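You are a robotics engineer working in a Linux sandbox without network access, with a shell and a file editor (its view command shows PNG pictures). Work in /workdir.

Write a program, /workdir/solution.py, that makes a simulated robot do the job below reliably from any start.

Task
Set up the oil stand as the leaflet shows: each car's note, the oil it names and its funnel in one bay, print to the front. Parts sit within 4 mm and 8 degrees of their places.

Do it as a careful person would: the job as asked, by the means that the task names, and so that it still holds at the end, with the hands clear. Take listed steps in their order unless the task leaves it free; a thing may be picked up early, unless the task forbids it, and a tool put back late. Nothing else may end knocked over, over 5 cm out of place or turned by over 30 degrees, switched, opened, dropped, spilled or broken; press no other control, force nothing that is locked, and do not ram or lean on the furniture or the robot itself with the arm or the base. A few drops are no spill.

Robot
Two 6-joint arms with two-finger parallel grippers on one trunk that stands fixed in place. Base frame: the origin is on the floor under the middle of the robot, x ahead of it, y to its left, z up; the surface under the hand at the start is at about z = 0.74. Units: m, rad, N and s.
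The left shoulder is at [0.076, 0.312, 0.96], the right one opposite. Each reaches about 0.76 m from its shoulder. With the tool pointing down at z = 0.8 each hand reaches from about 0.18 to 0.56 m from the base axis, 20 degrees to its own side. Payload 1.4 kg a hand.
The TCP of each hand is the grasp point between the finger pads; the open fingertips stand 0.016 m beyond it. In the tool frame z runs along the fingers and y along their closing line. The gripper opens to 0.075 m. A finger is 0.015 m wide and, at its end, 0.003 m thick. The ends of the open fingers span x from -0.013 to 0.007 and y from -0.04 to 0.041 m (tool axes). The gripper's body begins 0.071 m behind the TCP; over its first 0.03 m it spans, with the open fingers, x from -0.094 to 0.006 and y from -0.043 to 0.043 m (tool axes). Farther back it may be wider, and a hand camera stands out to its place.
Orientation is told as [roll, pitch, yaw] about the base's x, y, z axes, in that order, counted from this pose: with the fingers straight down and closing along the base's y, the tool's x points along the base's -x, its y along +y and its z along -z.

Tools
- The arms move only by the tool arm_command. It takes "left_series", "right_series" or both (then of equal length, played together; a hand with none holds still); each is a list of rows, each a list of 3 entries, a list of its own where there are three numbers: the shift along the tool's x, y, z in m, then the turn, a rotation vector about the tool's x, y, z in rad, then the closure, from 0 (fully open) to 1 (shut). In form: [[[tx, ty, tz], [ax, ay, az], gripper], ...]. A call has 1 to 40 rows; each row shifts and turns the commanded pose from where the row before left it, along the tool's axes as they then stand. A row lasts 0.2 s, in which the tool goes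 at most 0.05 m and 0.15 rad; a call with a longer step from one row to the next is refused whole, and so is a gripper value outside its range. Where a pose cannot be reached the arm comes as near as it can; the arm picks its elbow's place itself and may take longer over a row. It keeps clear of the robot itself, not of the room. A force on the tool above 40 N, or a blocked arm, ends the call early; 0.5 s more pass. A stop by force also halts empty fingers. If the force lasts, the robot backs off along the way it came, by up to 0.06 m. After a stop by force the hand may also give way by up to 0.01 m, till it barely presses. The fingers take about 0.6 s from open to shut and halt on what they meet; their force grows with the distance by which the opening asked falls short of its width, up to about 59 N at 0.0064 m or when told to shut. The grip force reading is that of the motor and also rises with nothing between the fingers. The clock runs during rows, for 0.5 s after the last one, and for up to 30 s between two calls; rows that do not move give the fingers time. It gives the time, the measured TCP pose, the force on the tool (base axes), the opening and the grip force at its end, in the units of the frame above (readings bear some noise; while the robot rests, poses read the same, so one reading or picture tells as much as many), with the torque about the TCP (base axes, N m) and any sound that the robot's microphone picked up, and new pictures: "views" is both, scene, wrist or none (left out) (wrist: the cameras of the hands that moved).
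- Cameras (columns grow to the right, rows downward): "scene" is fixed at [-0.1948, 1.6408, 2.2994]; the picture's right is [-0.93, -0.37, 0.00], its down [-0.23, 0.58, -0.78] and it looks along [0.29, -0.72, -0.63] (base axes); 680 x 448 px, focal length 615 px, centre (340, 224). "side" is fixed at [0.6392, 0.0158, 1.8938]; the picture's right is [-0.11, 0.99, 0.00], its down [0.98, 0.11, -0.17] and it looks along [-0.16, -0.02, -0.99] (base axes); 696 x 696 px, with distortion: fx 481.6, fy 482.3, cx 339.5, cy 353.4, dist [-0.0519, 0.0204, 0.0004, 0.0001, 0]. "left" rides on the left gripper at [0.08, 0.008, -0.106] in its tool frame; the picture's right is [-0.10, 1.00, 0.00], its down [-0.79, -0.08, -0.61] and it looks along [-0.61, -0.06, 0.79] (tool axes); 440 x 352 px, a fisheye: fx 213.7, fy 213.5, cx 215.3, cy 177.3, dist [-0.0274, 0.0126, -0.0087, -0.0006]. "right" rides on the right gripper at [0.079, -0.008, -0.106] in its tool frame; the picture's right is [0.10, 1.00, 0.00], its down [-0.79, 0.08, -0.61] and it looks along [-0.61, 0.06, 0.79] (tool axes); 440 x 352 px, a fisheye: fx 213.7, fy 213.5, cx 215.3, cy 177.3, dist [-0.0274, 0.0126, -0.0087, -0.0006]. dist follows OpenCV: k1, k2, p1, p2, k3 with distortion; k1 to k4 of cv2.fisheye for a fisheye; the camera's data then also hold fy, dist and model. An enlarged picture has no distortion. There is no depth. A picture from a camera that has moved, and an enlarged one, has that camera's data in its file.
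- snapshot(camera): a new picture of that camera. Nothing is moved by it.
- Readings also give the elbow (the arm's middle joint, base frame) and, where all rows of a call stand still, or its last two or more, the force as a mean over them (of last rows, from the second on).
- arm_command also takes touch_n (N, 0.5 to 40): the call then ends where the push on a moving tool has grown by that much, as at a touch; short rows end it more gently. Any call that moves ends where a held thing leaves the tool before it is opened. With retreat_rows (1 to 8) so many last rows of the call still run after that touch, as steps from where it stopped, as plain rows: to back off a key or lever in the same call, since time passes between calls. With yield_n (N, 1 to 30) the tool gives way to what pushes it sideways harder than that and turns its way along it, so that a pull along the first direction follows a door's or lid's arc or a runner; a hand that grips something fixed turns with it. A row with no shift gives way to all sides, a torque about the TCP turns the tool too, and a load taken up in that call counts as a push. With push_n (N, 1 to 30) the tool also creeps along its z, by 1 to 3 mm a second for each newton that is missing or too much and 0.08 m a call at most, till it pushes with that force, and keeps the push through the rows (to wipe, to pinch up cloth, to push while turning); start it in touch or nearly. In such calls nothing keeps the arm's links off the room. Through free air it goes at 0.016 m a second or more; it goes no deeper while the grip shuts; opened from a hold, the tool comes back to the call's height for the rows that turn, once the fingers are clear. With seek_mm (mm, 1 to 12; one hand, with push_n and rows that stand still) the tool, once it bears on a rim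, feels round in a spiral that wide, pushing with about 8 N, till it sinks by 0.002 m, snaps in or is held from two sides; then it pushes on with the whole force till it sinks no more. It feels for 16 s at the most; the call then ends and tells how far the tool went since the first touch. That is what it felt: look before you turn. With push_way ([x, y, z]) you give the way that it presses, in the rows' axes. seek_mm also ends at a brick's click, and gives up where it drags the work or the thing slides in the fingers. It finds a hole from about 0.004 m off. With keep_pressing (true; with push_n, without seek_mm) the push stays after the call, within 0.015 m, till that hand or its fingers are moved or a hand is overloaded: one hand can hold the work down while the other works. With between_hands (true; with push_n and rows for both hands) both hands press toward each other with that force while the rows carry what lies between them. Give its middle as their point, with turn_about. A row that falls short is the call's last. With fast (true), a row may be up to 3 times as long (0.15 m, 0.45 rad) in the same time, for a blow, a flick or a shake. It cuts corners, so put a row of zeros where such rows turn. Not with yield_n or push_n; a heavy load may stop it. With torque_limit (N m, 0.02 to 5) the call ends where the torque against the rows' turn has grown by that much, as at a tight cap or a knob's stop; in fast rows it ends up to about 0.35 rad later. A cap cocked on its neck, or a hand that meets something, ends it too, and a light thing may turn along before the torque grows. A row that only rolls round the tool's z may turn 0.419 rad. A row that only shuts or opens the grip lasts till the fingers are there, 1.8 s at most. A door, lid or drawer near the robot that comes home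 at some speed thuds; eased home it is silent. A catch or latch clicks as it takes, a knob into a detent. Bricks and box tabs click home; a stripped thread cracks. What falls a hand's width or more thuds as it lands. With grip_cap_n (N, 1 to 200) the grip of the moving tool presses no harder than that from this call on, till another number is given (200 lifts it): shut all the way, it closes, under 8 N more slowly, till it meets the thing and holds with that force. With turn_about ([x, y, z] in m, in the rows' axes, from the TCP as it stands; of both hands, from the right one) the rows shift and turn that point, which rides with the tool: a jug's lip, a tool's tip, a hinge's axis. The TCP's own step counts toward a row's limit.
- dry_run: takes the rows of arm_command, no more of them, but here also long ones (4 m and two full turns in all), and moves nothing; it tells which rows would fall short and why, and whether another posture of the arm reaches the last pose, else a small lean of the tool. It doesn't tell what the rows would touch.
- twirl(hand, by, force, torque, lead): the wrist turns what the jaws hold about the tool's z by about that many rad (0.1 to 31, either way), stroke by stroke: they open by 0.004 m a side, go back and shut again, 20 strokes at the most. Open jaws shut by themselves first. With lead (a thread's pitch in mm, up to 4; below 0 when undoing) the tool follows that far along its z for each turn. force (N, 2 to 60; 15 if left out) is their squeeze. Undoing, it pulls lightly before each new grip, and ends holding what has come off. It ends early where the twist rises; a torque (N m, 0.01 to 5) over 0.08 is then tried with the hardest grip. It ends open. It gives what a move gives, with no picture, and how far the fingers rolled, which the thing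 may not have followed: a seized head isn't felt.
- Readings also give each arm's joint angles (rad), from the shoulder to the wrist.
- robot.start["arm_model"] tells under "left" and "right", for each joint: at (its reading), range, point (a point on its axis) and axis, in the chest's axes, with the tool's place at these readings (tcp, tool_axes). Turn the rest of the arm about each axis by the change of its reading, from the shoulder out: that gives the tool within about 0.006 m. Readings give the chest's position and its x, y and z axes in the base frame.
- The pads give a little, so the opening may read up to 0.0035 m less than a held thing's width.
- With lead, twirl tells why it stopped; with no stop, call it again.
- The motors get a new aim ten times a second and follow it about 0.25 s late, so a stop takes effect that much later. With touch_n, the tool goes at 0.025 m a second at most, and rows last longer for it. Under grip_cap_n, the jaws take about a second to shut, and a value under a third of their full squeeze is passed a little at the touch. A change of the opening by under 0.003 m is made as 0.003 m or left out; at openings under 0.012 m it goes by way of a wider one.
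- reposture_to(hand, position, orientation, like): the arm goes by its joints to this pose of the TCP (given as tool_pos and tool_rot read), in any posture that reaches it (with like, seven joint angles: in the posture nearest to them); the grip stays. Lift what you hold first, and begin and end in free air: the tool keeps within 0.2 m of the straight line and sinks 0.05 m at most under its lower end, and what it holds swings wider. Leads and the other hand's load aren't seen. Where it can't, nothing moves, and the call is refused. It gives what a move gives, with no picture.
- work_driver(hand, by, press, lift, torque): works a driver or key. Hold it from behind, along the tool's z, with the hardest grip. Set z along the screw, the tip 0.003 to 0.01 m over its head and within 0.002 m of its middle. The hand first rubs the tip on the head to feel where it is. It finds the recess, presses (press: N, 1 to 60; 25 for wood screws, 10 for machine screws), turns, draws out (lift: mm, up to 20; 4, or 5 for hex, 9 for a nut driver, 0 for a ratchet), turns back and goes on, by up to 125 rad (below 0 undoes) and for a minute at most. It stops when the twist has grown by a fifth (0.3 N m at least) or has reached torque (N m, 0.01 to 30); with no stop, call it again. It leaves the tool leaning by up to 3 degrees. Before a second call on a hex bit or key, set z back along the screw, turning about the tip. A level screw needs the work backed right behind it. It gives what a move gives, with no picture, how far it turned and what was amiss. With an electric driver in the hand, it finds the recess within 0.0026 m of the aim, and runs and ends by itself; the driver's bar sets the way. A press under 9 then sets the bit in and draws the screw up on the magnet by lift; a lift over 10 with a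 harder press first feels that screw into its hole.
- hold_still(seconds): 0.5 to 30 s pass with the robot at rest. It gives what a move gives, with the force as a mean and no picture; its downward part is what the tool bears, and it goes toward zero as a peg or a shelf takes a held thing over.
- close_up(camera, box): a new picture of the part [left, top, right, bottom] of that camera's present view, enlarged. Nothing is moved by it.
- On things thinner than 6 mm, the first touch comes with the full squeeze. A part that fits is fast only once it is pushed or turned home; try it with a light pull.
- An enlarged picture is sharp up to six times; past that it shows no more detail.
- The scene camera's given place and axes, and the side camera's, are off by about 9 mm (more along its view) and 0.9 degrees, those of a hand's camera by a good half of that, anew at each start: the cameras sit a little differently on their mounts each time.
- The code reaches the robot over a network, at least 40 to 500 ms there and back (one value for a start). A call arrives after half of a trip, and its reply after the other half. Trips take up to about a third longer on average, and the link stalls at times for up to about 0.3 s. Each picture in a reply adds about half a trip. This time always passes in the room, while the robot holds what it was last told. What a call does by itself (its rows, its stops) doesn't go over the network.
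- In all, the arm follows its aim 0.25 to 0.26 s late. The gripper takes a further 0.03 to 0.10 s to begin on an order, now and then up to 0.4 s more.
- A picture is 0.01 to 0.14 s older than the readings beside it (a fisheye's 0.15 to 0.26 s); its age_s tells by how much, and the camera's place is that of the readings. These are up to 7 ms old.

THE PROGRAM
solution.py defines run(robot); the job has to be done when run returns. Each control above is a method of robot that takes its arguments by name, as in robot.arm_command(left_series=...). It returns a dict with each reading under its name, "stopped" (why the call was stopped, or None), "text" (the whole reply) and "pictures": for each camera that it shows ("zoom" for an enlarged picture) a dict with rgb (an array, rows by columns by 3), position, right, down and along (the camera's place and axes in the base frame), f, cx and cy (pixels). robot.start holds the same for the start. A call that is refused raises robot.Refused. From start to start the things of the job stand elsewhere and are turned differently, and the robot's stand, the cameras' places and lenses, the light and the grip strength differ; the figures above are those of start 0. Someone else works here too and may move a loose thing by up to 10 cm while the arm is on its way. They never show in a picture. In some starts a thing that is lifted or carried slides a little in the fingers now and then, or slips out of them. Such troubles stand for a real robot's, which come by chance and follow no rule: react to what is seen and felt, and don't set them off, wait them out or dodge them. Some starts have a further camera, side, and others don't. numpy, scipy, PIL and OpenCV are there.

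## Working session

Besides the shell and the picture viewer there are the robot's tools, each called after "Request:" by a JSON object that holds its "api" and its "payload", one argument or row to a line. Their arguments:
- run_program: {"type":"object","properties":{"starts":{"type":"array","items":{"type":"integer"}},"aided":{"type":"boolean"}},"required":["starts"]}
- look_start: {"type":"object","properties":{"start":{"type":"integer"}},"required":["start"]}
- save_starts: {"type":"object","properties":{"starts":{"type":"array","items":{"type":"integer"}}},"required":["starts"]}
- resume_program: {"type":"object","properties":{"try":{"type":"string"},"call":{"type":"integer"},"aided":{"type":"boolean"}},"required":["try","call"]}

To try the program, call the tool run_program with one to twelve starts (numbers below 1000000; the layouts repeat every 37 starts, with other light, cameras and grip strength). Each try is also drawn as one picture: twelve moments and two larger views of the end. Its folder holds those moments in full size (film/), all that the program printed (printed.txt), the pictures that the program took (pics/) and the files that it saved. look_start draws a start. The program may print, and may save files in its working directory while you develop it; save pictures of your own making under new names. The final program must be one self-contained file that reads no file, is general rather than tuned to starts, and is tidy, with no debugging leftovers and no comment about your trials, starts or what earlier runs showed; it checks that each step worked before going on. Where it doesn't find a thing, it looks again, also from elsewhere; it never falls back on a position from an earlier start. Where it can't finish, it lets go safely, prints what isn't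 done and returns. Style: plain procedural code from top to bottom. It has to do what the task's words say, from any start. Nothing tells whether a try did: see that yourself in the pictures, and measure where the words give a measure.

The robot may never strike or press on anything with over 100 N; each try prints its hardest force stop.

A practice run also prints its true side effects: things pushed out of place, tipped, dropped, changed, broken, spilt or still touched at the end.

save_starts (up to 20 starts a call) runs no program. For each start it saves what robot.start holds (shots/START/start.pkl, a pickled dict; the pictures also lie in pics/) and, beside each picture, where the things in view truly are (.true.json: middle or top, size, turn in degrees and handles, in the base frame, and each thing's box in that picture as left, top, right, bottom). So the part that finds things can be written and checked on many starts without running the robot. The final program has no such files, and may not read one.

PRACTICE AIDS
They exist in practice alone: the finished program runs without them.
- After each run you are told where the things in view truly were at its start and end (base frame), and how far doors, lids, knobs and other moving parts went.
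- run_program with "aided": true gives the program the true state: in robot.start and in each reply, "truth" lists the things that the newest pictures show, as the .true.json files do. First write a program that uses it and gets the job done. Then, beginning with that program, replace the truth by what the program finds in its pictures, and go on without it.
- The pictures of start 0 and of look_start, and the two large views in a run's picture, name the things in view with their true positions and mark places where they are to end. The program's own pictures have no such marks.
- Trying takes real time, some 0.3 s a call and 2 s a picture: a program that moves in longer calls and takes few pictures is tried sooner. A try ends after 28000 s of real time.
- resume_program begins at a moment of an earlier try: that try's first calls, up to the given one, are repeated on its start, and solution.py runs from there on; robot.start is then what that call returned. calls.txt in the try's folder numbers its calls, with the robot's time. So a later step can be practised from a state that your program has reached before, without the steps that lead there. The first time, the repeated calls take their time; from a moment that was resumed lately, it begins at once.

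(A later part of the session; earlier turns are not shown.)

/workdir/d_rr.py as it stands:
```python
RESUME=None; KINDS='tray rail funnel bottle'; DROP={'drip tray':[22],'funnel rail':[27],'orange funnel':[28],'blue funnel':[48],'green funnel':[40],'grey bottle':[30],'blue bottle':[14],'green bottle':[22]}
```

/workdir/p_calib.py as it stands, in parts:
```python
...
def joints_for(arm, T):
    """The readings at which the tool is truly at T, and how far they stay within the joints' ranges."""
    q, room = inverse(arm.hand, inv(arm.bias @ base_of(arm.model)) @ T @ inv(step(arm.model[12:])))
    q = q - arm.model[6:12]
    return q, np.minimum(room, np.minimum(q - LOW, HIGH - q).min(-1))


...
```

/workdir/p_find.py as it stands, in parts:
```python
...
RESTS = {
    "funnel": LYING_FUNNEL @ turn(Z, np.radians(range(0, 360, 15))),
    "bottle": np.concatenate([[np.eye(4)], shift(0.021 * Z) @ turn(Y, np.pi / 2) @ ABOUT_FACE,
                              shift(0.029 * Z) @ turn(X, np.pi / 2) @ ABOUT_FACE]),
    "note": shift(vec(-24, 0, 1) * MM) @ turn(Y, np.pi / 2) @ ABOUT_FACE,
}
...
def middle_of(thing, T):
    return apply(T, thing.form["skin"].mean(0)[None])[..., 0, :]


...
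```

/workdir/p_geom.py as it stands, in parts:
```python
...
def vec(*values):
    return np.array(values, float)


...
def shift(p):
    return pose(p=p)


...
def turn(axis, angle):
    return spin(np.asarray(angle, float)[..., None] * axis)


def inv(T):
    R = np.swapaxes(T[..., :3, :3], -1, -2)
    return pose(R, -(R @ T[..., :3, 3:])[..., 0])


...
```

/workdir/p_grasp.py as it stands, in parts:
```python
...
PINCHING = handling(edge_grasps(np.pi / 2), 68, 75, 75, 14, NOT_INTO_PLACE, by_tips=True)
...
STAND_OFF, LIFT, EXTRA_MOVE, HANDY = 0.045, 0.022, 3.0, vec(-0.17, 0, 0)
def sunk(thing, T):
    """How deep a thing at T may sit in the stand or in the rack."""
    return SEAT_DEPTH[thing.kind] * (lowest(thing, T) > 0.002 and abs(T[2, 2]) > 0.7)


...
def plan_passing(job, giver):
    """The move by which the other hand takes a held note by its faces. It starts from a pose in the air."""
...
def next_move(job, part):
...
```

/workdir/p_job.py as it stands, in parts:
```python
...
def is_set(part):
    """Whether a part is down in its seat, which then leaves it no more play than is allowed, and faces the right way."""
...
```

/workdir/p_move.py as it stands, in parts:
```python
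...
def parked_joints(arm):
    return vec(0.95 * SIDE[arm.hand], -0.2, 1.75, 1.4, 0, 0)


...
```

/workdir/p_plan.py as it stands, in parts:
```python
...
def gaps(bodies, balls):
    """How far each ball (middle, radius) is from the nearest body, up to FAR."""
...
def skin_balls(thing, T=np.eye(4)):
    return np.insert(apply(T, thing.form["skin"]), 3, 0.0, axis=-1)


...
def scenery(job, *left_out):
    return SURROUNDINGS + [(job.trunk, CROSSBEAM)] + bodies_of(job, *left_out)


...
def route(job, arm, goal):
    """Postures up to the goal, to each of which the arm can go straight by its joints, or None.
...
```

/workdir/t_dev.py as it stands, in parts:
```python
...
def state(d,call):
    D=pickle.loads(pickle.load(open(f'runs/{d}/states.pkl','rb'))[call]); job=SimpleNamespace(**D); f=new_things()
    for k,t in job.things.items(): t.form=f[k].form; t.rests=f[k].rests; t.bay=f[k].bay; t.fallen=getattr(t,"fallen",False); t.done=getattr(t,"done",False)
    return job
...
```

```bash
cd /workdir && cat p_shapes.py | sed -n 1,249p
```

```text
# ---------------------------------------------------------------- shapes
# A shape has solids (boxes with rounded upright edges: middle, half sizes, radius), edges (point,
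# tangent, way out, the two faces that meet there, the tone on the inner side) and marks (point,
# tone, weight: above zero where that tone should show, below zero where it should not).

MM = 0.001

# A tone is the least of some ramps over a colour's redness, blueness and brightness (logarithms,
# reckoned against the bench) and a constant. It is about 0 on the bench and 1 on the thing.
RAMPS = {
    "light": [(0, 0, 2.9, 0)],
    "dark": [(0, 0, -2.9, 0)],
    "brown": [(6, 0, 0, -0.15), (0, 0, -2.5, 0.25), (-3, 0, 0, 2.9)],
    "white": [(0, 4.5, 0, -0.1), (0, 0, 2.9, 1), (5, 0, 0, 2.3)],
    "steel": [(0, 4.5, 0, -0.1), (5, 0, 0, 2.3)],
    "green": [(-3.3, -3.3, 0, 0), (-6, 0, 0, 0)],
    "blue": [(-1.7, 1.7, 0, -0.6)],
    "orange": [(0, -5, 0, 0), (8, 0, 3.2, -0.2), (9, 0, 0, 0), (0, 0, 0, 1.6)],
    "vivid": [(3.3, -3.3, 1.65, -0.65), (0, 0, 0, 1.6)],
    "red": [(2.5, 0, 0, -1.3), (0, 2, 0, 1.6)],
    "grey": [(0, 0, -2.2, 0.1), (-6, 0, 0, 1.6), (5, 0, 0, 1.7)],
    "slate": [(0, 5.5, 0, 0.1), (0, 0, -2, 0.1), (5, 0, 0, 1.7)],
    "black": [(0, 0, -1.2, -0.3), (-5, 0, 0, 2)],
}
TONES = list(RAMPS)


def solid(x, y, z0, z1, hx, hy, radius=0.0):
    return vec(x, y, (z0 + z1) / 2, hx, hy, (z1 - z0) / 2, radius) * MM


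def ring(hx, hy, radius, nx, ny, arc):
    """Corners of a rounded rectangle, anticlockwise."""
    points = []
    for k, count in enumerate((nx, ny, nx, ny)):
        signs = vec(*((1, 1), (-1, 1), (-1, -1), (1, -1), (1, 1))[k:k + 2])
        angles = (k + np.linspace(0, 1, arc + 1)) * np.pi / 2
        first, second = signs * (hx - radius, hy - radius)
        bend = first + radius * np.c_[np.cos(angles), np.sin(angles)]
        points += [bend[:-1], bend[-1] + np.arange(count)[:, None] / max(count, 1) * (second - first)]
    return np.vstack(points)


def loft(sections, tone, at=(0, 0), pitch=5.0, arc=6):
    """Edges of a closed body through sections (z, half x, half y, corner radius), in mm."""
    sections = vec(*sections)
    nx, ny = np.ceil(2 * (sections[:, 1:3] - sections[:, 3:]).max(0) / pitch).astype(int)
    levels = [a + (b - a) * t for a, b in zip(sections, sections[1:])
              for t in np.linspace(0, 1, int(np.ceil((b[0] - a[0]) / pitch)), endpoint=False)] + [sections[-1]]
    V = np.array([np.insert(ring(*s[1:], nx, ny, arc) + at, 2, s[0], axis=1) for s in levels]) * MM
    W = np.roll(V, -1, 1)
    N = unit(np.cross(W[1:] - V[:-1], V[1:] - W[:-1]))
    lid = np.broadcast_to(Z, N[:1].shape)
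    rows = []
    for a, b, n, m in ((V[:-1], V[1:], N, np.roll(N, 1, 1)),
                       (V, W, np.concatenate([-lid, N]), np.concatenate([N, lid]))):
        for front, back in ((n, m), (m, n)):
            rows.append(np.concatenate([(a + b) / 2, unit(b - a), n + m, front, back], -1).reshape(-1, 15))
    rows = np.vstack(rows)
    rows = rows[(rows[:, 9:12] * rows[:, 12:15]).sum(1) < 0.9999]
    return np.insert(rows, 15, TONES.index(tone), axis=1)


def outline(x, y, z, hx, hy, radius, tone, pitch=5.0):
    """Edges of a rounded rectangle drawn on a face that looks up, in mm."""
    nx, ny = np.ceil(2 * vec(hx - radius, hy - radius) / pitch).astype(int)
    V = np.insert(ring(hx, hy, radius, nx, ny, int(np.ceil(radius / 2.5))) + (x, y), 2, z, axis=1) * MM
    W = np.roll(V, -1, 0)
    D = unit(W - V)
    return np.c_[(V + W) / 2, D, np.cross(D, Z), np.tile(vec(0, 0, 1, 0, 0, 0, TONES.index(tone)), (len(V), 1))]


def moved(edges, T):
    out = edges.copy()
    out[:, :15] = (edges[:, :15].reshape(-1, 5, 3) @ T[:3, :3].T).reshape(-1, 15)
    out[:, :3] += T[:3, 3]
    return out


def disc(z, radius):
    return z, radius, radius, radius


def hoop(z, hx, hy, radius, pitch=16.0):
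    """Points round a rounded rectangle at a height."""
    nx, ny = np.ceil(2 * vec(hx - radius, hy - radius) / pitch).astype(int)
    return np.insert(ring(hx, hy, radius, nx, ny, int(np.ceil(1.6 * radius / pitch))), 2, z, axis=1)


def marks(tone, weight, *points):
    points = np.vstack(points) * MM
    return np.c_[points, np.tile(vec(TONES.index(tone), weight / len(points)), (len(points), 1))]


def shape(solids, edges, tints):
    skin = [hoop(z, *s[[3, 4, 6]], 0.01) + (*s[:2], 0)
            for s in solids for z in s[2] + np.linspace(-1, 1, 2 + int(s[5] / 0.008)) * s[5]]
    return {"solids": np.array(solids), "edges": np.vstack(edges), "marks": np.vstack(tints), "skin": np.vstack(skin)}


# The stand's frame is the frame of the whole job. It lies on the bench under the middle of the
# stand's plate, x points to the back. Every part's own frame is parallel to it once the part is set.
BAY = {"orange": 78.0, "blue": 0.0, "green": -78.0}
PLATE, SLOT_X, POCKET_X, RAIL_X, POST_Y, POST_TOP = 10.4, -60.5, -10.5, 49.5, 123.0, 108.4


def stand_shape():
    solids = [solid(0, 0, 0, PLATE, 82.3, 132, 6), solid(SLOT_X, 0, 0, 20.9, 9, 117),
              solid(POCKET_X, 0, 0, 27.7, 28.8, 117), solid(RAIL_X, 0, 0, 16, 31.3, 117)]
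    edges = [loft([(0, 82.3, 132, 6), (PLATE, 82.3, 132, 6)], "dark", pitch=7),
             outline(SLOT_X, 0, 20.9, 8.85, 116.7, 2, "light", 9),
             outline(POCKET_X, 0, 27.7, 28.8, 116.7, 2, "light", 7),
             outline(RAIL_X, 0, 16, 31, 116.7, 2, "light", 9), outline(RAIL_X, 0, 16, 26.15, 104.3, 0, "dark", 7)]
    for y in BAY.values():
        edges += [outline(SLOT_X, y, 20.9, 1.75, 35, 0, "dark", 7), outline(POCKET_X, y, 27.7, 22.5, 30.5, 0, "dark"),
                  outline(-76.5, y, PLATE, 5.6, 31, 0, "light", 4)]
    for side in (-1, 1):
        y = side * POST_Y
        solids += [solid(RAIL_X, y, 0, POST_TOP, 7, 7, 7), solid(RAIL_X, y, 0, 125.4, 4, 4, 4)]
        edges += [outline(RAIL_X, y, POST_TOP, 7, 7, 7, "white"), outline(-75.5, side * 124, 11.4, 6, 6, 6, "light")]
    inside = np.vstack([hoop(10, 79, 129, 6), hoop(10, 74, 124, 6), hoop(10, 60, 110, 6, 30)])
    tints = [marks("brown", 1, inside[(inside[:, 0] > -68) | (np.abs(np.abs(inside[:, 1]) - 39) < 7)]),
             marks("brown", -1, hoop(3, 87, 137, 9), hoop(0, 94, 144, 14, 24), hoop(0, 108, 158, 20, 30))]
    return {**shape(solids, edges, tints), "hides_itself": True}


def tray_shape():
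    tints = [marks("steel", 1, hoop(9, 13, 92, 0, 14)), marks("steel", -1, hoop(9, 33, 112, 0, 20), hoop(9, 9, 124, 0, 250))]
    edges = [outline(0, 0, 18, 24.3, 102.3, 6, "steel"), outline(0, 0, 18, 21.6, 99.6, 4, "dark")]
    return shape([solid(0, 0, 0, 18, 24.5, 102.5, 6)], edges, tints)


def rail_shape():
    holes = [(y, 10.45) for y in BAY.values()] + [(y, 4.6) for y in (-POST_Y, POST_Y)]
    edges = [outline(0, 0, 12, 20, 133, 5.6, "white")] + [outline(0, y, 12, r, r, r, "dark") for y, r in holes]
    tints = [marks("white", 1, hoop(12, 15, 128, 0, 16)), marks("white", -0.7, hoop(6, 30, 143, 0, 24)),
             marks("white", -0.3, *[hoop(12, 4, 4, 0) + (0, y, 0) for y in BAY.values()])]
    return shape([solid(0, 0, 0, 12, 20, 133, 5.6)], edges, tints)


FUNNEL = [disc(0, 4.25), disc(86, 9.65), disc(139, 25.15), disc(142, 27.6)]
TAB = dots(np.linspace(-11.2, 11.2, 9), (-31.5, -34, -36.5), [141]) * MM


def funnel_shape(tone):
    """Its frame lies in the tip, z points to the mouth, the tab to -y."""
    def hoops(heights, grow, pitch):
        return [hoop(*disc(z, np.interp(z, *vec(*FUNNEL).T[:2]) + grow), pitch) for z in heights]
    solids = [solid(0, 0, low, *disc(high, r)) for low, high, r in
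              ((0, 40, 6.5), (40, 88, 10), (88, 106, 15), (106, 124, 21), (124, 142, 28))]
    tints = [marks(tone, 1, *hoops((6, 25, 45, 65, 85), -4, 30), *hoops((105, 122, 137), -5, 16)),
             marks(tone, -1, *hoops((5, 35, 65, 90, 115, 138), 9, 30), [(0, 0, -10)] * 3, hoop(*disc(156, 20), 30))]
    tab = loft([(140.2, 7, 7, 2), (142, 7, 7, 2)], tone, (0, -31.1), 1.5, 2)
    cone, lip = (loft(sections, tone, pitch=4, arc=8) for sections in (FUNNEL[:3], [disc(139, 26.7), FUNNEL[3]]))
    edges = [cone[cone[:, 2] < 0.138], lip[lip[:, 2] > 0.141], tab[tab[:, 1] < -0.029]]
    return shape(solids + [solid(0, -32, 139, 142, 7, 6)], edges, tints)


def bottle_shape(tone, cap):
    """Its label looks to -x."""
    body = loft([(0, 17.5, 25.5, 10), (3.5, 21, 29, 12.5), (100, 21, 29, 12.5), (105, 20.1, 28, 11.5), disc(119.5, 10.5)], tone)
    body = body[((body[:, 9:12] * body[:, 12:15]).sum(1) > 0.3) & (body[:, 2] < 0.117) | (body[:, 2] < 1e-4)]
    solids = [solid(0, 0, 0, 106, 21, 29, 12), solid(0, 0, 106, 114, 17, 22, 12), solid(0, 0, 114, 146, 15, 15, 15)]
    tints = [marks(tone, 0.5, *[hoop(z, 16, 24, 10, 20) for z in (9, 22, 100)]),
             marks(cap, 0.5, hoop(*disc(133, 10)), hoop(*disc(142, 10))),
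             marks(cap, -0.5, *[hoop(z, 29, 37, 18, 30) for z in (2, 50, 100)]), marks(cap, -0.5, hoop(*disc(146, 24)))]
    shoulder = outline(0, 0, 105, 20.1, 28, 11.5, "light", 4)
    shoulder[:, 9:12] = shoulder[:, 6:9]
    label = [outline(62.7, 0, 21, 32.2, half, 0, "brown", 7) for half in (19.5, 23.4)] + [outline(84, 0, 21, 9.2, 9.2, 9.2, "light")]
    label = moved(np.vstack(label), turn(Y, -np.pi / 2))
    edges = [body, shoulder, label, loft([disc(128.5, 14.9), disc(145.3, 14.9)], cap, pitch=4)]
    return {**shape(solids, edges, tints), "print": dots([-21], np.linspace(-13, 13, 5), np.linspace(36, 86, 8)) * MM}


def note_shape(tone):
    """Its print looks to -x. That face shows the note's colour only at its head and foot."""
    top = np.linspace(-30, 30, 9)
    body = loft([(0, 1, 34, 0), (48, 1, 34, 0)], tone, pitch=2, arc=0)
    field = moved(outline(27.3, 0, 1, 13.8, 30, 0, tone, 3), turn(Y, -np.pi / 2))
    field[:, 6:9] *= -1
    edges = [body[np.abs(body[:, 2] - 0.024) > 0.012], field[np.abs(field[:, 4]) > 0.5]]
    tints = [marks(tone, 0.6, dots([0], top, [46])), marks(tone, 0.4, dots([0], top[::2], (2.5, 6.5))),
             marks(tone, -1, dots((-7, 7), top[::2], (-8, 56)), dots([0], (-43, 43), (2, 24, 46)))]
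    return {**shape([solid(0, 0, 0, 48, 1, 34)], edges, tints), "print": dots([-1], top * 0.8, (21, 25, 29, 33)) * MM}


def rack_shape():
    tints = [marks("slate", 1, hoop(12, 49, 37, 0, 12)), marks("slate", -1, hoop(3, 64, 52, 0, 16))]
    return shape([solid(0, 0, 0, 14, 54, 42, 4)], [loft([(0, 54, 42, 4), (14, 54, 42, 4)], "dark")], tints)


def neighbours():
    """Room to be kept out of: the bench, the two leaflets, the viscosity rig and the shelf."""
    def leaflet(x, y):
        return [(shift(vec(x, y, 0) * MM) @ turn(Y, 0.5), np.array([solid(25, 0, 0, 305, 25, 218)])),
                (np.eye(4), np.array([solid(x + 100, y, 0, 8, 100, 218)]))]
    rig = [solid(-185, -600, 0, 86, 85, 240), solid(-42, -412, 0, 57, 62, 61), solid(-130, -800, 0, 180, 160, 290)]
    shelf = shift(vec(-45, 435, 0) * MM) @ turn(Z, -0.285), np.array([solid(200, 400, -700, 1000, 215, 400)])
    return [(np.eye(4), np.array([solid(0, 0, -50, 0, 900, 1200)])), (np.eye(4), np.array(rig)), shelf,
            *leaflet(198, -10), *leaflet(132, -657)]


# ---------------------------------------------------------------- the hand

# Sections of a finger in the tool's frame: z, back edge, thickness, gap of the back edge off the pad.
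FINGER = vec((13.7, -5.3, 2.54, 0), (6.7, -11, 3.92, 0.05), (-1.3, -18.05, 5.34, 0.22), (-11.3, -27.15, 7.02, 0.76),
             (-23.3, -37.9, 11.74, 1.5), (-35.3, -49.1, 16.91, 2.28), (-45.3, -66, 21, 2), (-50, -94, 26, 2),
             (-66, -94, 26, 2)) * MM
FINGER_FRONT, FINGER_TIP, OPENING = 0.0074, 0.016, 0.075


def finger_sections(heights):
    return np.array([np.interp(-heights, -FINGER[:, 0], column) for column in FINGER.T[1:]])


def finger_shape(width):
    """The outlines of the fingers as the hand's camera sees them."""
    z = np.linspace(0.013, -0.035, 25)
    back, thick, gap = finger_sections(z)
    edges, tints = [], []
    for side in (-1, 1):
        for x, y, way in ((FINGER_FRONT + 0 * z, thick, side * Y), (back, gap, -side * Y)):
            V = np.c_[x, side * (width / 2 + y), z]
            edges.append(np.c_[(V[1:] + V[:-1]) / 2, unit(V[1:] - V[:-1]),
                               np.tile([*way, *X, 0, 0, 0, TONES.index("black")], (len(z) - 1, 1))])
            tints += [marks("black", 0.2, (V[3::2] - 0.0015 * way) / MM), marks("black", -0.2, (V[::2] + 0.003 * way) / MM)]
        tints += [marks("black", weight, [(1, side * (width / 2 + 0.001) / MM, z)]) for weight, z in ((0.1, 12), (-0.1, 22))]
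    return {"edges": np.vstack(edges), "marks": np.vstack(tints)}


def hand_hulls(width):
    """Sets of points whose convex hulls cover the hand."""
    z = np.r_[FINGER_TIP, FINGER[:, 0]]
    back, thick, _ = finger_sections(z)
    hulls = [np.array([(x, side * (width / 2 + y), z[j]) for j in (i, i + 1)
                       for x in (FINGER_FRONT, back[j]) for y in (0, thick[j])])
             for side in (-1, 1) for i in range(len(z) - 1)]
    return hulls + [dots((-0.094, -0.04, 0.01), np.linspace(-0.05, 0.05, 5), (-0.06, -0.1, -0.14))]


def hand_balls(width):
    """Balls (middle, radius) that fill the hand. They are a little larger the farther back they lie."""
    z = vec(14.7, 10, 5, 0, -6, -13, -21, -31, -43, -56) * MM
    balls = [(x, side * (width + thick) / 2, height, thick / 2 + 0.05 * (FINGER_TIP - height))
             for height, back, thick, _ in zip(z, *finger_sections(z)) for side in (-1, 1)
             for x in np.linspace(back + thick / 2, FINGER_FRONT - thick / 2, 5)]
    body = np.vstack([dots(np.linspace(-80, -8, 4), (-14, 14), [-82], [22]), dots(np.linspace(-88, 0, 8), (-36, 36), (-76, -93), [9])])
    rest = vec((-44, 0, -105, 36), (-44, 0, -135, 36), (0, 0, -112, 22), (28, 0, -120, 22), (55, 0, -122, 22), (82, 0, -112, 25))
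    return np.vstack([balls, body * MM, rest * MM])
```

```bash
cd /workdir && cat > t21.py <<'EOF'
def desc(m):
    return 'w%.0f %s %.1f dir %s -> %s up %.1f'%(m.hold.width*1e3,m.arm.hand[0],m.cost,(m.origin@m.grasp)[:3,2].round(1),cen(m.thing,m.target).round(),m.target[2,2])
rng=np.random.default_rng(int(sys.argv[1]))
for n in range(int(sys.argv[2])):
    job=state('030_start41',309); job.searching=False; job.move=None
    t=job.things['orange note']; R=RESTS['note'][rng.integers(2)]; R=shift(-middle_of(t,R)*(1,1,0))@R
    p=vec(rng.uniform(-.2,-.0),rng.uniform(-.1,.25),0); t.T=shift(p)@turn(Z,rng.uniform(0,6.28))@R; t.fallen=True
    g=gaps(scenery(job,t)[1:],skin_balls(t,t.T)).min()
    if g<0: continue
    print('note at',cen(t,t.T),'gap %.0f'%(g*1e3),'x',t.T[:3,0].round(1),'z',t.T[:3,2].round(1))
    for _ in range(4):
        t0=time.time(); m=next_move(job,t); print('   ',desc(m),'%.0fs'%(time.time()-t0),flush=True)
        if not np.isfinite(m.cost): break
        if m.hold is PINCHING and sunk(t,m.target):
            a=m.arm
            for b in job.arms.values(): b.q=parked_joints(b)
            a.q=joints_for(a,shift(LIFT*Z)@t.T@m.grasp)[0]; a.held=t; t.in_hand=inv(m.grasp); a.width=.068
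            t0=time.time(); m2=plan_passing(job,a); print('    pass',desc(m2),'at',cen(t,m2.origin),'giver dir',(m2.origin@m.grasp)[:3,2].round(1),'%.0fs'%(time.time()-t0),flush=True)
            if np.isfinite(m2.cost):
                g=joints_for(a,m2.origin@inv(t.in_hand))[0]; t0=time.time(); r=route(job,a,g); a.q=g; t.T=m2.origin
                b=m2.arm; b.width=m2.hold.wide; r2=route(job,b,joints_for(b,t.T@m2.grasp@shift(-STAND_OFF*Z))[0])
                print('    routes',r and len(r),r2 and len(r2),'%.0fs'%(time.time()-t0))
            a.held=None
            break
        t.T=m.target
        if is_set(t): break
EOF
(timeout 560 ./mk t21.py 1 12 > /tmp/o1 2>&1 &) ; timeout 560 ./mk t21.py 2 12; cat /tmp/o1
```

```text
note at [-140.3  185.     1. ] gap 23 x [-0. -0.  1.] z [0.8 0.5 0. ]
    w68 l 3.9 dir [ 0.2  0.1 -1. ] -> [-60.  78.  34.] up 1.0 1s
    pass w2 r 5.2 dir [ 0.5  0.3 -0.8] -> [-63.  78.  34.] up 1.0 at [-221.3   17.7  242.3] giver dir [-0.2 -0.9 -0.2] 13s
    routes 1 2 0s
note at [-145.   130.1    1. ] gap 28 x [ 0. -0.  1.] z [-0.9 -0.4  0. ]
    w68 l 3.9 dir [ 0.3  0.1 -0.9] -> [-60.  78.  34.] up 1.0 0s
    pass w2 r 4.3 dir [ 0.3  0.5 -0.8] -> [-63.  78.  34.] up 1.0 at [-277.5   72.6  255.5] giver dir [ 0.  -0.7 -0.7] 10s
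    routes 1 2 0s
note at [-170.    51.4    1. ] gap 30 x [-0. -0. -1.] z [-0.5 -0.9  0. ]
    w68 r 3.9 dir [ 0.2  0.3 -0.9] -> [-60.  78.  34.] up 1.0 1s
    pass w2 l 4.1 dir [ 0.4 -0.3 -0.9] -> [-63.  78.  34.] up 1.0 at [-125.3  -17.3  207.5] giver dir [-0.1  0.7 -0.7] 17s
    routes 1 1 0s
note at [-179.1  -29.3    1. ] gap 30 x [-0.  0.  1.] z [ 0.7 -0.7  0. ]
    w68 l 3.9 dir [ 0.3 -0.2 -0.9] -> [-60.  78.  34.] up 1.0 1s
    pass w2 r 5.1 dir [ 0.5  0.3 -0.8] -> [-63.  78.  34.] up 1.0 at [-282.4  -67.1  275.8] giver dir [-0.5 -0.8 -0.3] 11s
    routes 1 2 0s
note at [-137.6   48.2    1. ] gap 14 x [0. 0. 1.] z [ 0.5 -0.9  0. ]
    w68 l 3.9 dir [ 0.2 -0.3 -0.9] -> [-60.  78.  34.] up 1.0 0s
    pass w2 r 5.3 dir [-0.2  0.7 -0.7] -> [-63.  78.  34.] up 1.0 at [-258.1   15.   175.2] giver dir [-0.5 -0.8 -0.3] 9s
    routes 1 1 0s
note at [-159.3   -8.2    1. ] gap 30 x [-0. -0. -1.] z [-0. -1.  0.]
    w68 l 3.9 dir [-0.  -0.3 -0.9] -> [-60.  78.  34.] up 1.0 0s
    pass w2 r 4.0 dir [ 0.   0.8 -0.5] -> [-63.  78.  34.] up 1.0 at [-138.   -23.4  184. ] giver dir [-0.1 -0.8 -0.7] 7s
    routes 1 1 0s
note at [-192.1   85.     1. ] gap 30 x [ 0. -0.  1.] z [-1.   0.3  0. ]
    w68 l 4.0 dir [ 0.1 -0.  -1. ] -> [-60.  78.  34.] up 1.0 0s
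    pass w2 r 4.2 dir [ 0.8  0.1 -0.6] -> [-63.  78.  34.] up 1.0 at [-193.3   20.9  172.6] giver dir [-0.3 -0.6 -0.8] 15s
    routes 1 2 2s
note at [-187.5  124.5    1. ] gap 30 x [-0.  0.  1.] z [ 0.6 -0.8  0. ]
    w68 l 3.9 dir [ 0.2 -0.2 -1. ] -> [-60.  78.  34.] up 1.0 1s
    pass w2 r 5.0 dir [ 0.2  0.2 -0.9] -> [-63.  78.  34.] up 1.0 at [-241.9  -14.8  206.7] giver dir [-0.3 -1.  -0.1] 15s
    routes 1 1 0s
```

```bash
cd /workdir && echo "RESUME=None; KINDS='note'; DROP={'orange note':[22],'blue note':[16],'green note':[26]}" > d_rr.py; ./mk sol d_base.py d_rr.py d_drop.py
```

```text
(no output)
```

Request:
{"api": "run_program", "payload": {
  "starts": [41,9],
  "aided": true
}}

```text
start 41: the program ran to its end; ended at 885 s after 258 calls; force stops 0; side effects: none; picture: runs/036_start41/film.png
truly, at the start (base frame, m): drip tray middle [0.339, -0.018, 0.749], turned -82.0 degrees; funnel rail middle [0.236, 0.02, 0.746], turned 91.0 degrees; orange oil note middle [0.46, 0.215, 0.768], turned -90.0 degrees; small grey oil bottle middle [0.338, 0.228, 0.813], turned 37.0 degrees; small orange funnel middle [0.495, -0.232, 0.76], turned 33.0 degrees; blue oil note middle [0.418, 0.215, 0.768], turned -90.0 degrees; small blue oil bottle middle [0.59, 0.258, 0.813], turned -149.0 degrees; small blue funnel middle [0.58, -0.232, 0.76], turned 33.0 degrees; green oil note middle [0.502, 0.215, 0.768], turned -90.0 degrees; small green oil bottle middle [0.606, -0.031, 0.813], turned -152.0 degrees; small green funnel middle [0.4, -0.232, 0.76], turned 147.0 degrees; spray bottle middle [0.559, 0.57, 1.083], turned -70.0 degrees; spray bottle trigger middle [0.546, 0.604, 1.173], turned to -0.0 degrees (shut 0.0, open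 20.0); measuring glass middle [0.27, -0.378, 0.782], turned -90.0 degrees; measuring glass middle [0.335, -0.378, 0.782], turned -90.0 degrees; orange flow cup middle [0.409, -0.378, 0.771], turned -90.0 degrees
truly, at the end (base frame, m): drip tray middle [0.34, -0.021, 0.749], turned -82.0 degrees; funnel rail middle [0.236, 0.02, 0.746], turned 91.0 degrees; orange oil note middle [0.423, 0.077, 0.774], turned -90.0 degrees; small grey oil bottle middle [0.338, 0.228, 0.813], turned 37.0 degrees; small orange funnel middle [0.495, -0.232, 0.76], turned 33.0 degrees; blue oil note middle [0.423, 0.0, 0.774], turned -90.0 degrees; small blue oil bottle middle [0.59, 0.258, 0.813], turned -149.0 degrees; small blue funnel middle [0.58, -0.232, 0.76], turned 33.0 degrees; green oil note middle [0.423, -0.078, 0.774], turned -90.0 degrees; small green oil bottle middle [0.606, -0.031, 0.813], turned -152.0 degrees; small green funnel middle [0.4, -0.232, 0.76], turned 147.0 degrees; orange flow cup middle [0.409, -0.378, 0.771], turned -90.0 degrees; red flow cup middle [0.477, -0.378, 0.771], turned -90.0 degrees; measuring glass middle [0.335, -0.378, 0.782], turned -90.0 degrees; measuring glass middle [0.27, -0.378, 0.782], turned -90.0 degrees; green flow cup middle [0.409, -0.446, 0.771], turned -90.0 degrees
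truly, parts that move: spray bottle trigger turns from 0 (shut) to 20 (open) degrees: -0 at the start, -0 to -0 on the way, -0 at the end
2  -76.7   13.9] r [   6.1 -105.6    7. ] true [-131.5  -77.    13. ] yaw -82 tilt 110
MOVED 226 green oil note [-131.5  -77.    13. ] -82.0 at 225 -> [-136.5  -74.    12. ] -82.0 108
226   793 gripped   green note    miss [-1.1  2.2  2. ] [0.2 0.2 0.1] w 67.1 F [ 0.5 -0.3  4.3] g 14
PLAN call 227 green note set w2 cost 3.0 right yaw 90 lean 10 y 1 to [-60.5 -78.   10.4   0.   -6.5   0. ]
229   815 in hand   green note    m 0.98/0.98/77 at [-202.6   15.8  172.4] r [-12.4 -50.5  50. ] d [ 4.9 -0.2  1.7 -1.  -0.9 -0. ] stand 0.73 true [-203.5   16.   170. ] yaw -49 tilt 52
233   831 pre-grasp green note    m 0.89/0.89/88 at [-204.4   15.   172.4] r [-10.  -51.2  50.7] true [-203.5   16.   170. ] yaw -49 tilt 52
236   836 gripped   green note    miss [-0.   0.4 -0.7] [-0.1  0.1  0. ] w 0.9 F [-0.5 -0.1 -0.9] g 51
242   854 in hand   green note    m 0.84/0.84/52 at [-63.7 -79.3  66.7] r [-0.9 -7.1  0. ] d [ 1.9 -0.2  0.7  0.6  1.2 -0.2] stand 0.73 true [-64.5 -78.   64. ] yaw -90 tilt 7
244   860 watched   green note    m 0.71/0.71/160 at [-63.5 -77.9  62.4] r [-2.6 -7.1  0.1] d [ 0.5  0.2  5.4  0.6  2.8 -0.5] stand 0.73 true [-64.5 -78.   64. ] yaw -90 tilt 7
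246   866 hover     green note    miss [-0.1 -0.2 -0.4] [0.2 0.3 0.2] w 0.9 F [0.6 0.2 0.7] g 52
247   866 in hand   green note    m 0.79/0.79/56 at [-62.6 -80.6  57.1] r [ 8.  -5.8  0.2] d [ 0.1 -0.2  0.3 -0.5  1.1  0.4] stand 0.72 true [-63.5 -80.   59. ] yaw -89 tilt 11
248   868 watched   green note    m 0.74/0.74/158 at [-62.6 -80.2  58.2] r [ 8.4 -5.8  0.2] d [-0.4 -0.2 -0.6 -0.4  0.7  0.5] stand 0.72 true [-63.5 -80.   59. ] yaw -89 tilt 11
249   870 hover     green note    miss [-0.1  0.3 -0.6] [ 0.1 -0.1  0. ] w 0.9 F [-1.1 -0.9  0.7] g 52
250   871 down 1    green note    miss [ 1.3 -0.4  6.6] [ 0.1 -0.2 -0.2] w 0.9 F [0.4 0.7 1.3] g 52
251   876 bottom    green note    miss [ 0.7  0.8 -0. ] [ 0.1 -0.1  0. ] w 0.9 F [-1.2 -0.7  0.2] g 52
252   877 in hand   green note    m 0.24/0.99/15 at [-62.4 -77.4  34.7] r [-0.2 -6.4 -0.1] d [-0.6  0.1 -0.4 -0.2  0.4 -0. ] stand 0.72 true [-62.5 -78.   35. ] yaw -90 tilt 6
253   878 watched   green note    m 0.22/0.61/66 at [-62.4 -76.4  35.6] r [ 1.5 -6.5 -0.4] d [-0.8 -0.1 -1.2 -0.1 -1.2  0.4] stand 0.72 true [-62.5 -78.   35. ] yaw -90 tilt 6
258   885 find      green note    m 0.70/0.70/120 at [-63.  -79.   32.7] r [0.2 2.4 0.3] true [-62.5 -78.   34. ] yaw -90 tilt 6
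DONE green note 258 cpu 225 true [-62.5 -78.   34. ] yaw -90 tilt 6
CPU 225 CLOCK 885

start 9: the program ran to its end; ended at 869 s after 282 calls; force stops 0; side effects: none; picture: runs/036_start9/film.png
truly, at the start (base frame, m): drip tray middle [0.398, 0.05, 0.749], turned -90.0 degrees; funnel rail middle [0.312, 0.107, 0.746], turned 78.0 degrees; orange oil note middle [0.51, 0.265, 0.768], turned -90.0 degrees; small grey oil bottle middle [0.613, 0.274, 0.813], turned -51.0 degrees; small orange funnel middle [0.545, -0.182, 0.76], turned 33.0 degrees; blue oil note middle [0.468, 0.265, 0.768], turned -90.0 degrees; small blue oil bottle middle [0.411, 0.222, 0.813], turned -109.0 degrees; small blue funnel middle [0.63, -0.182, 0.76], turned 33.0 degrees; green oil note middle [0.552, 0.265, 0.768], turned -90.0 degrees; small green oil bottle middle [0.657, 0.077, 0.813], turned -169.0 degrees; small green funnel middle [0.45, -0.182, 0.76], turned 147.0 degrees; measuring glass middle [0.32, -0.396, 0.782], turned -90.0 degrees; measuring glass middle [0.385, -0.396, 0.782], turned -90.0 degrees; measuring glass middle [0.32, -0.328, 0.782], turned -90.0 degrees; dial thermometer middle [0.387, -0.609, 0.791], turned -90.0 degrees; yellow timer middle [0.383, -0.515, 0.766], turned -90.0 degrees
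truly, at the end (base frame, m): drip tray middle [0.398, 0.05, 0.749], turned -90.0 degrees; funnel rail middle [0.312, 0.107, 0.746], turned 78.0 degrees; orange oil note middle [0.473, 0.128, 0.774], turned -90.0 degrees; small grey oil bottle middle [0.613, 0.274, 0.813], turned -51.0 degrees; small orange funnel middle [0.545, -0.182, 0.76], turned 33.0 degrees; blue oil note middle [0.473, 0.051, 0.774], turned 90.0 degrees; small blue oil bottle middle [0.411, 0.222, 0.813], turned -109.0 degrees; small blue funnel middle [0.63, -0.182, 0.76], turned 33.0 degrees; green oil note middle [0.473, -0.028, 0.774], turned -90.0 degrees; small green oil bottle middle [0.657, 0.077, 0.813], turned -169.0 degrees; small green funnel middle [0.46, -0.184, 0.76], turned 139.0 degrees; measuring glass middle [0.32, -0.328, 0.782], turned -90.0 degrees; measuring glass middle [0.385, -0.328, 0.782], turned -90.0 degrees; orange flow cup middle [0.459, -0.328, 0.771], turned -90.0 degrees; red flow cup middle [0.527, -0.328, 0.771], turned -90.0 degrees; measuring glass middle [0.32, -0.396, 0.782], turned -90.0 degrees
20 at [-17.2 -21.   28.8] r [-29.4  88.   29.1] true [-18.5 -22.   29. ] yaw -53 tilt 90
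MOVED 250 green oil note [-18.5 -22.   29. ] -53.0 at 249 -> [-14.5 -20.   29. ] -53.0 90
250   791 gripped   green note    miss [2.8 1.  1.1] [ 0.3 -0.7 -0.2] w 67.1 F [0.8 0.9 0.4] g 14
PLAN call 251 green note set w2 cost 4.4 left yaw -90 lean 10 y -11 to [-60.5 -78.   10.4   0.   -6.5   0. ]
253   806 in hand   green note    m 0.88/0.88/121 at [-213.9  -57.6  261. ] r [-28.4  56.   90.4] d [-2.4  0.1  0.8  0.2 -0.4 -0.5] stand 0.63 true [-216.5  -57.   259. ] yaw 0 tilt 55
256   812 pre-grasp green note    m 0.79/0.79/82 at [-215.   -56.4  260.2] r [-27.8  56.2  90.1] true [-216.5  -57.   259. ] yaw 0 tilt 55
259   818 gripped   green note    miss [ 0.5  0.3 -1. ] [-0.   0.2  0. ] w 1.2 F [ 0.6 -0.7  1.8] g 31
265   838 in hand   green note    m 0.82/0.82/49 at [-64.5 -80.7  65.3] r [-1.5 -6.7 -0.5] d [-0.1 -0.3 -0.3 -0.2 -1.3  0.4] stand 0.73 true [-64.5 -81.   64. ] yaw -90 tilt 7
267   843 watched   green note    m 0.85/0.85/155 at [-64.4 -80.8  63.6] r [-1.2 -6.8 -0.5] d [-0.  -0.4  1.5 -0.3 -1.   0.4] stand 0.73 true [-64.5 -81.   63. ] yaw -90 tilt 7
270   851 hover     green note    miss [-0.2  0.6 -0.7] [ 0.1  0.  -0. ] w 1.2 F [ 1.3 -1.4 -0.1] g 31
271   852 in hand   green note    m 0.92/0.92/47 at [-64.6 -77.1  57. ] r [-8.7 -5.9 -0.4] d [-0.3  0.1  0.1  0.5  0.1 -0.2] stand 0.67 true [-64.5 -77.   57. ] yaw -91 tilt 11
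272   852 watched   green note    m 0.86/0.86/150 at [-64.7 -77.5  57.3] r [-9.6 -6.  -0.5] d [-0.3  0.1 -0.3  0.5 -0.8 -0.2] stand 0.67 true [-64.5 -77.   57. ] yaw -91 tilt 11
273   854 hover     green note    miss [ 0.2 -0.1  1.4] [ 0.  -0.   0.1] w 1.2 F [-0.7  0.6  0.2] g 30
274   856 down 1    green note    miss [0.3 0.7 3. ] [ 0.  -0.1 -0.1] w 1.2 F [-2.   1.4  1. ] g 30
275   862 bottom    green note    miss [-0.1 -1.   0.9] [-0.5 -0.4 -0.3] w 1.2 F [-0.5  1.9  0.7] g 30
276   862 in hand   green note    m 0.30/0.98/13 at [-62.9 -78.9  34.5] r [-0.6 -6.8 -0.3] d [ 0.   0.1  0.1 -0.  -0.   0.1] stand 0.71 true [-62.5 -78.   35. ] yaw -90 tilt 7
277   863 watched   green note    m 0.44/0.57/76 at [-62.8 -77.8  35.5] r [ 0.1 -6.9 -0.2] d [ 0.5  0.2 -1.  -0.1  0.6 -0.1] stand 0.71 true [-62.5 -78.   35. ] yaw -90 tilt 7
282   869 find      green note    m 0.70/0.70/116 at [-62.9 -78.8  35.5] r [-0.  -5.8  0.1] true [-62.5 -78.   34. ] yaw -90 tilt 6
DONE green note 282 cpu 646 true [-62.5 -78.   34. ] yaw -90 tilt 6
CPU 646 CLOCK 869
```

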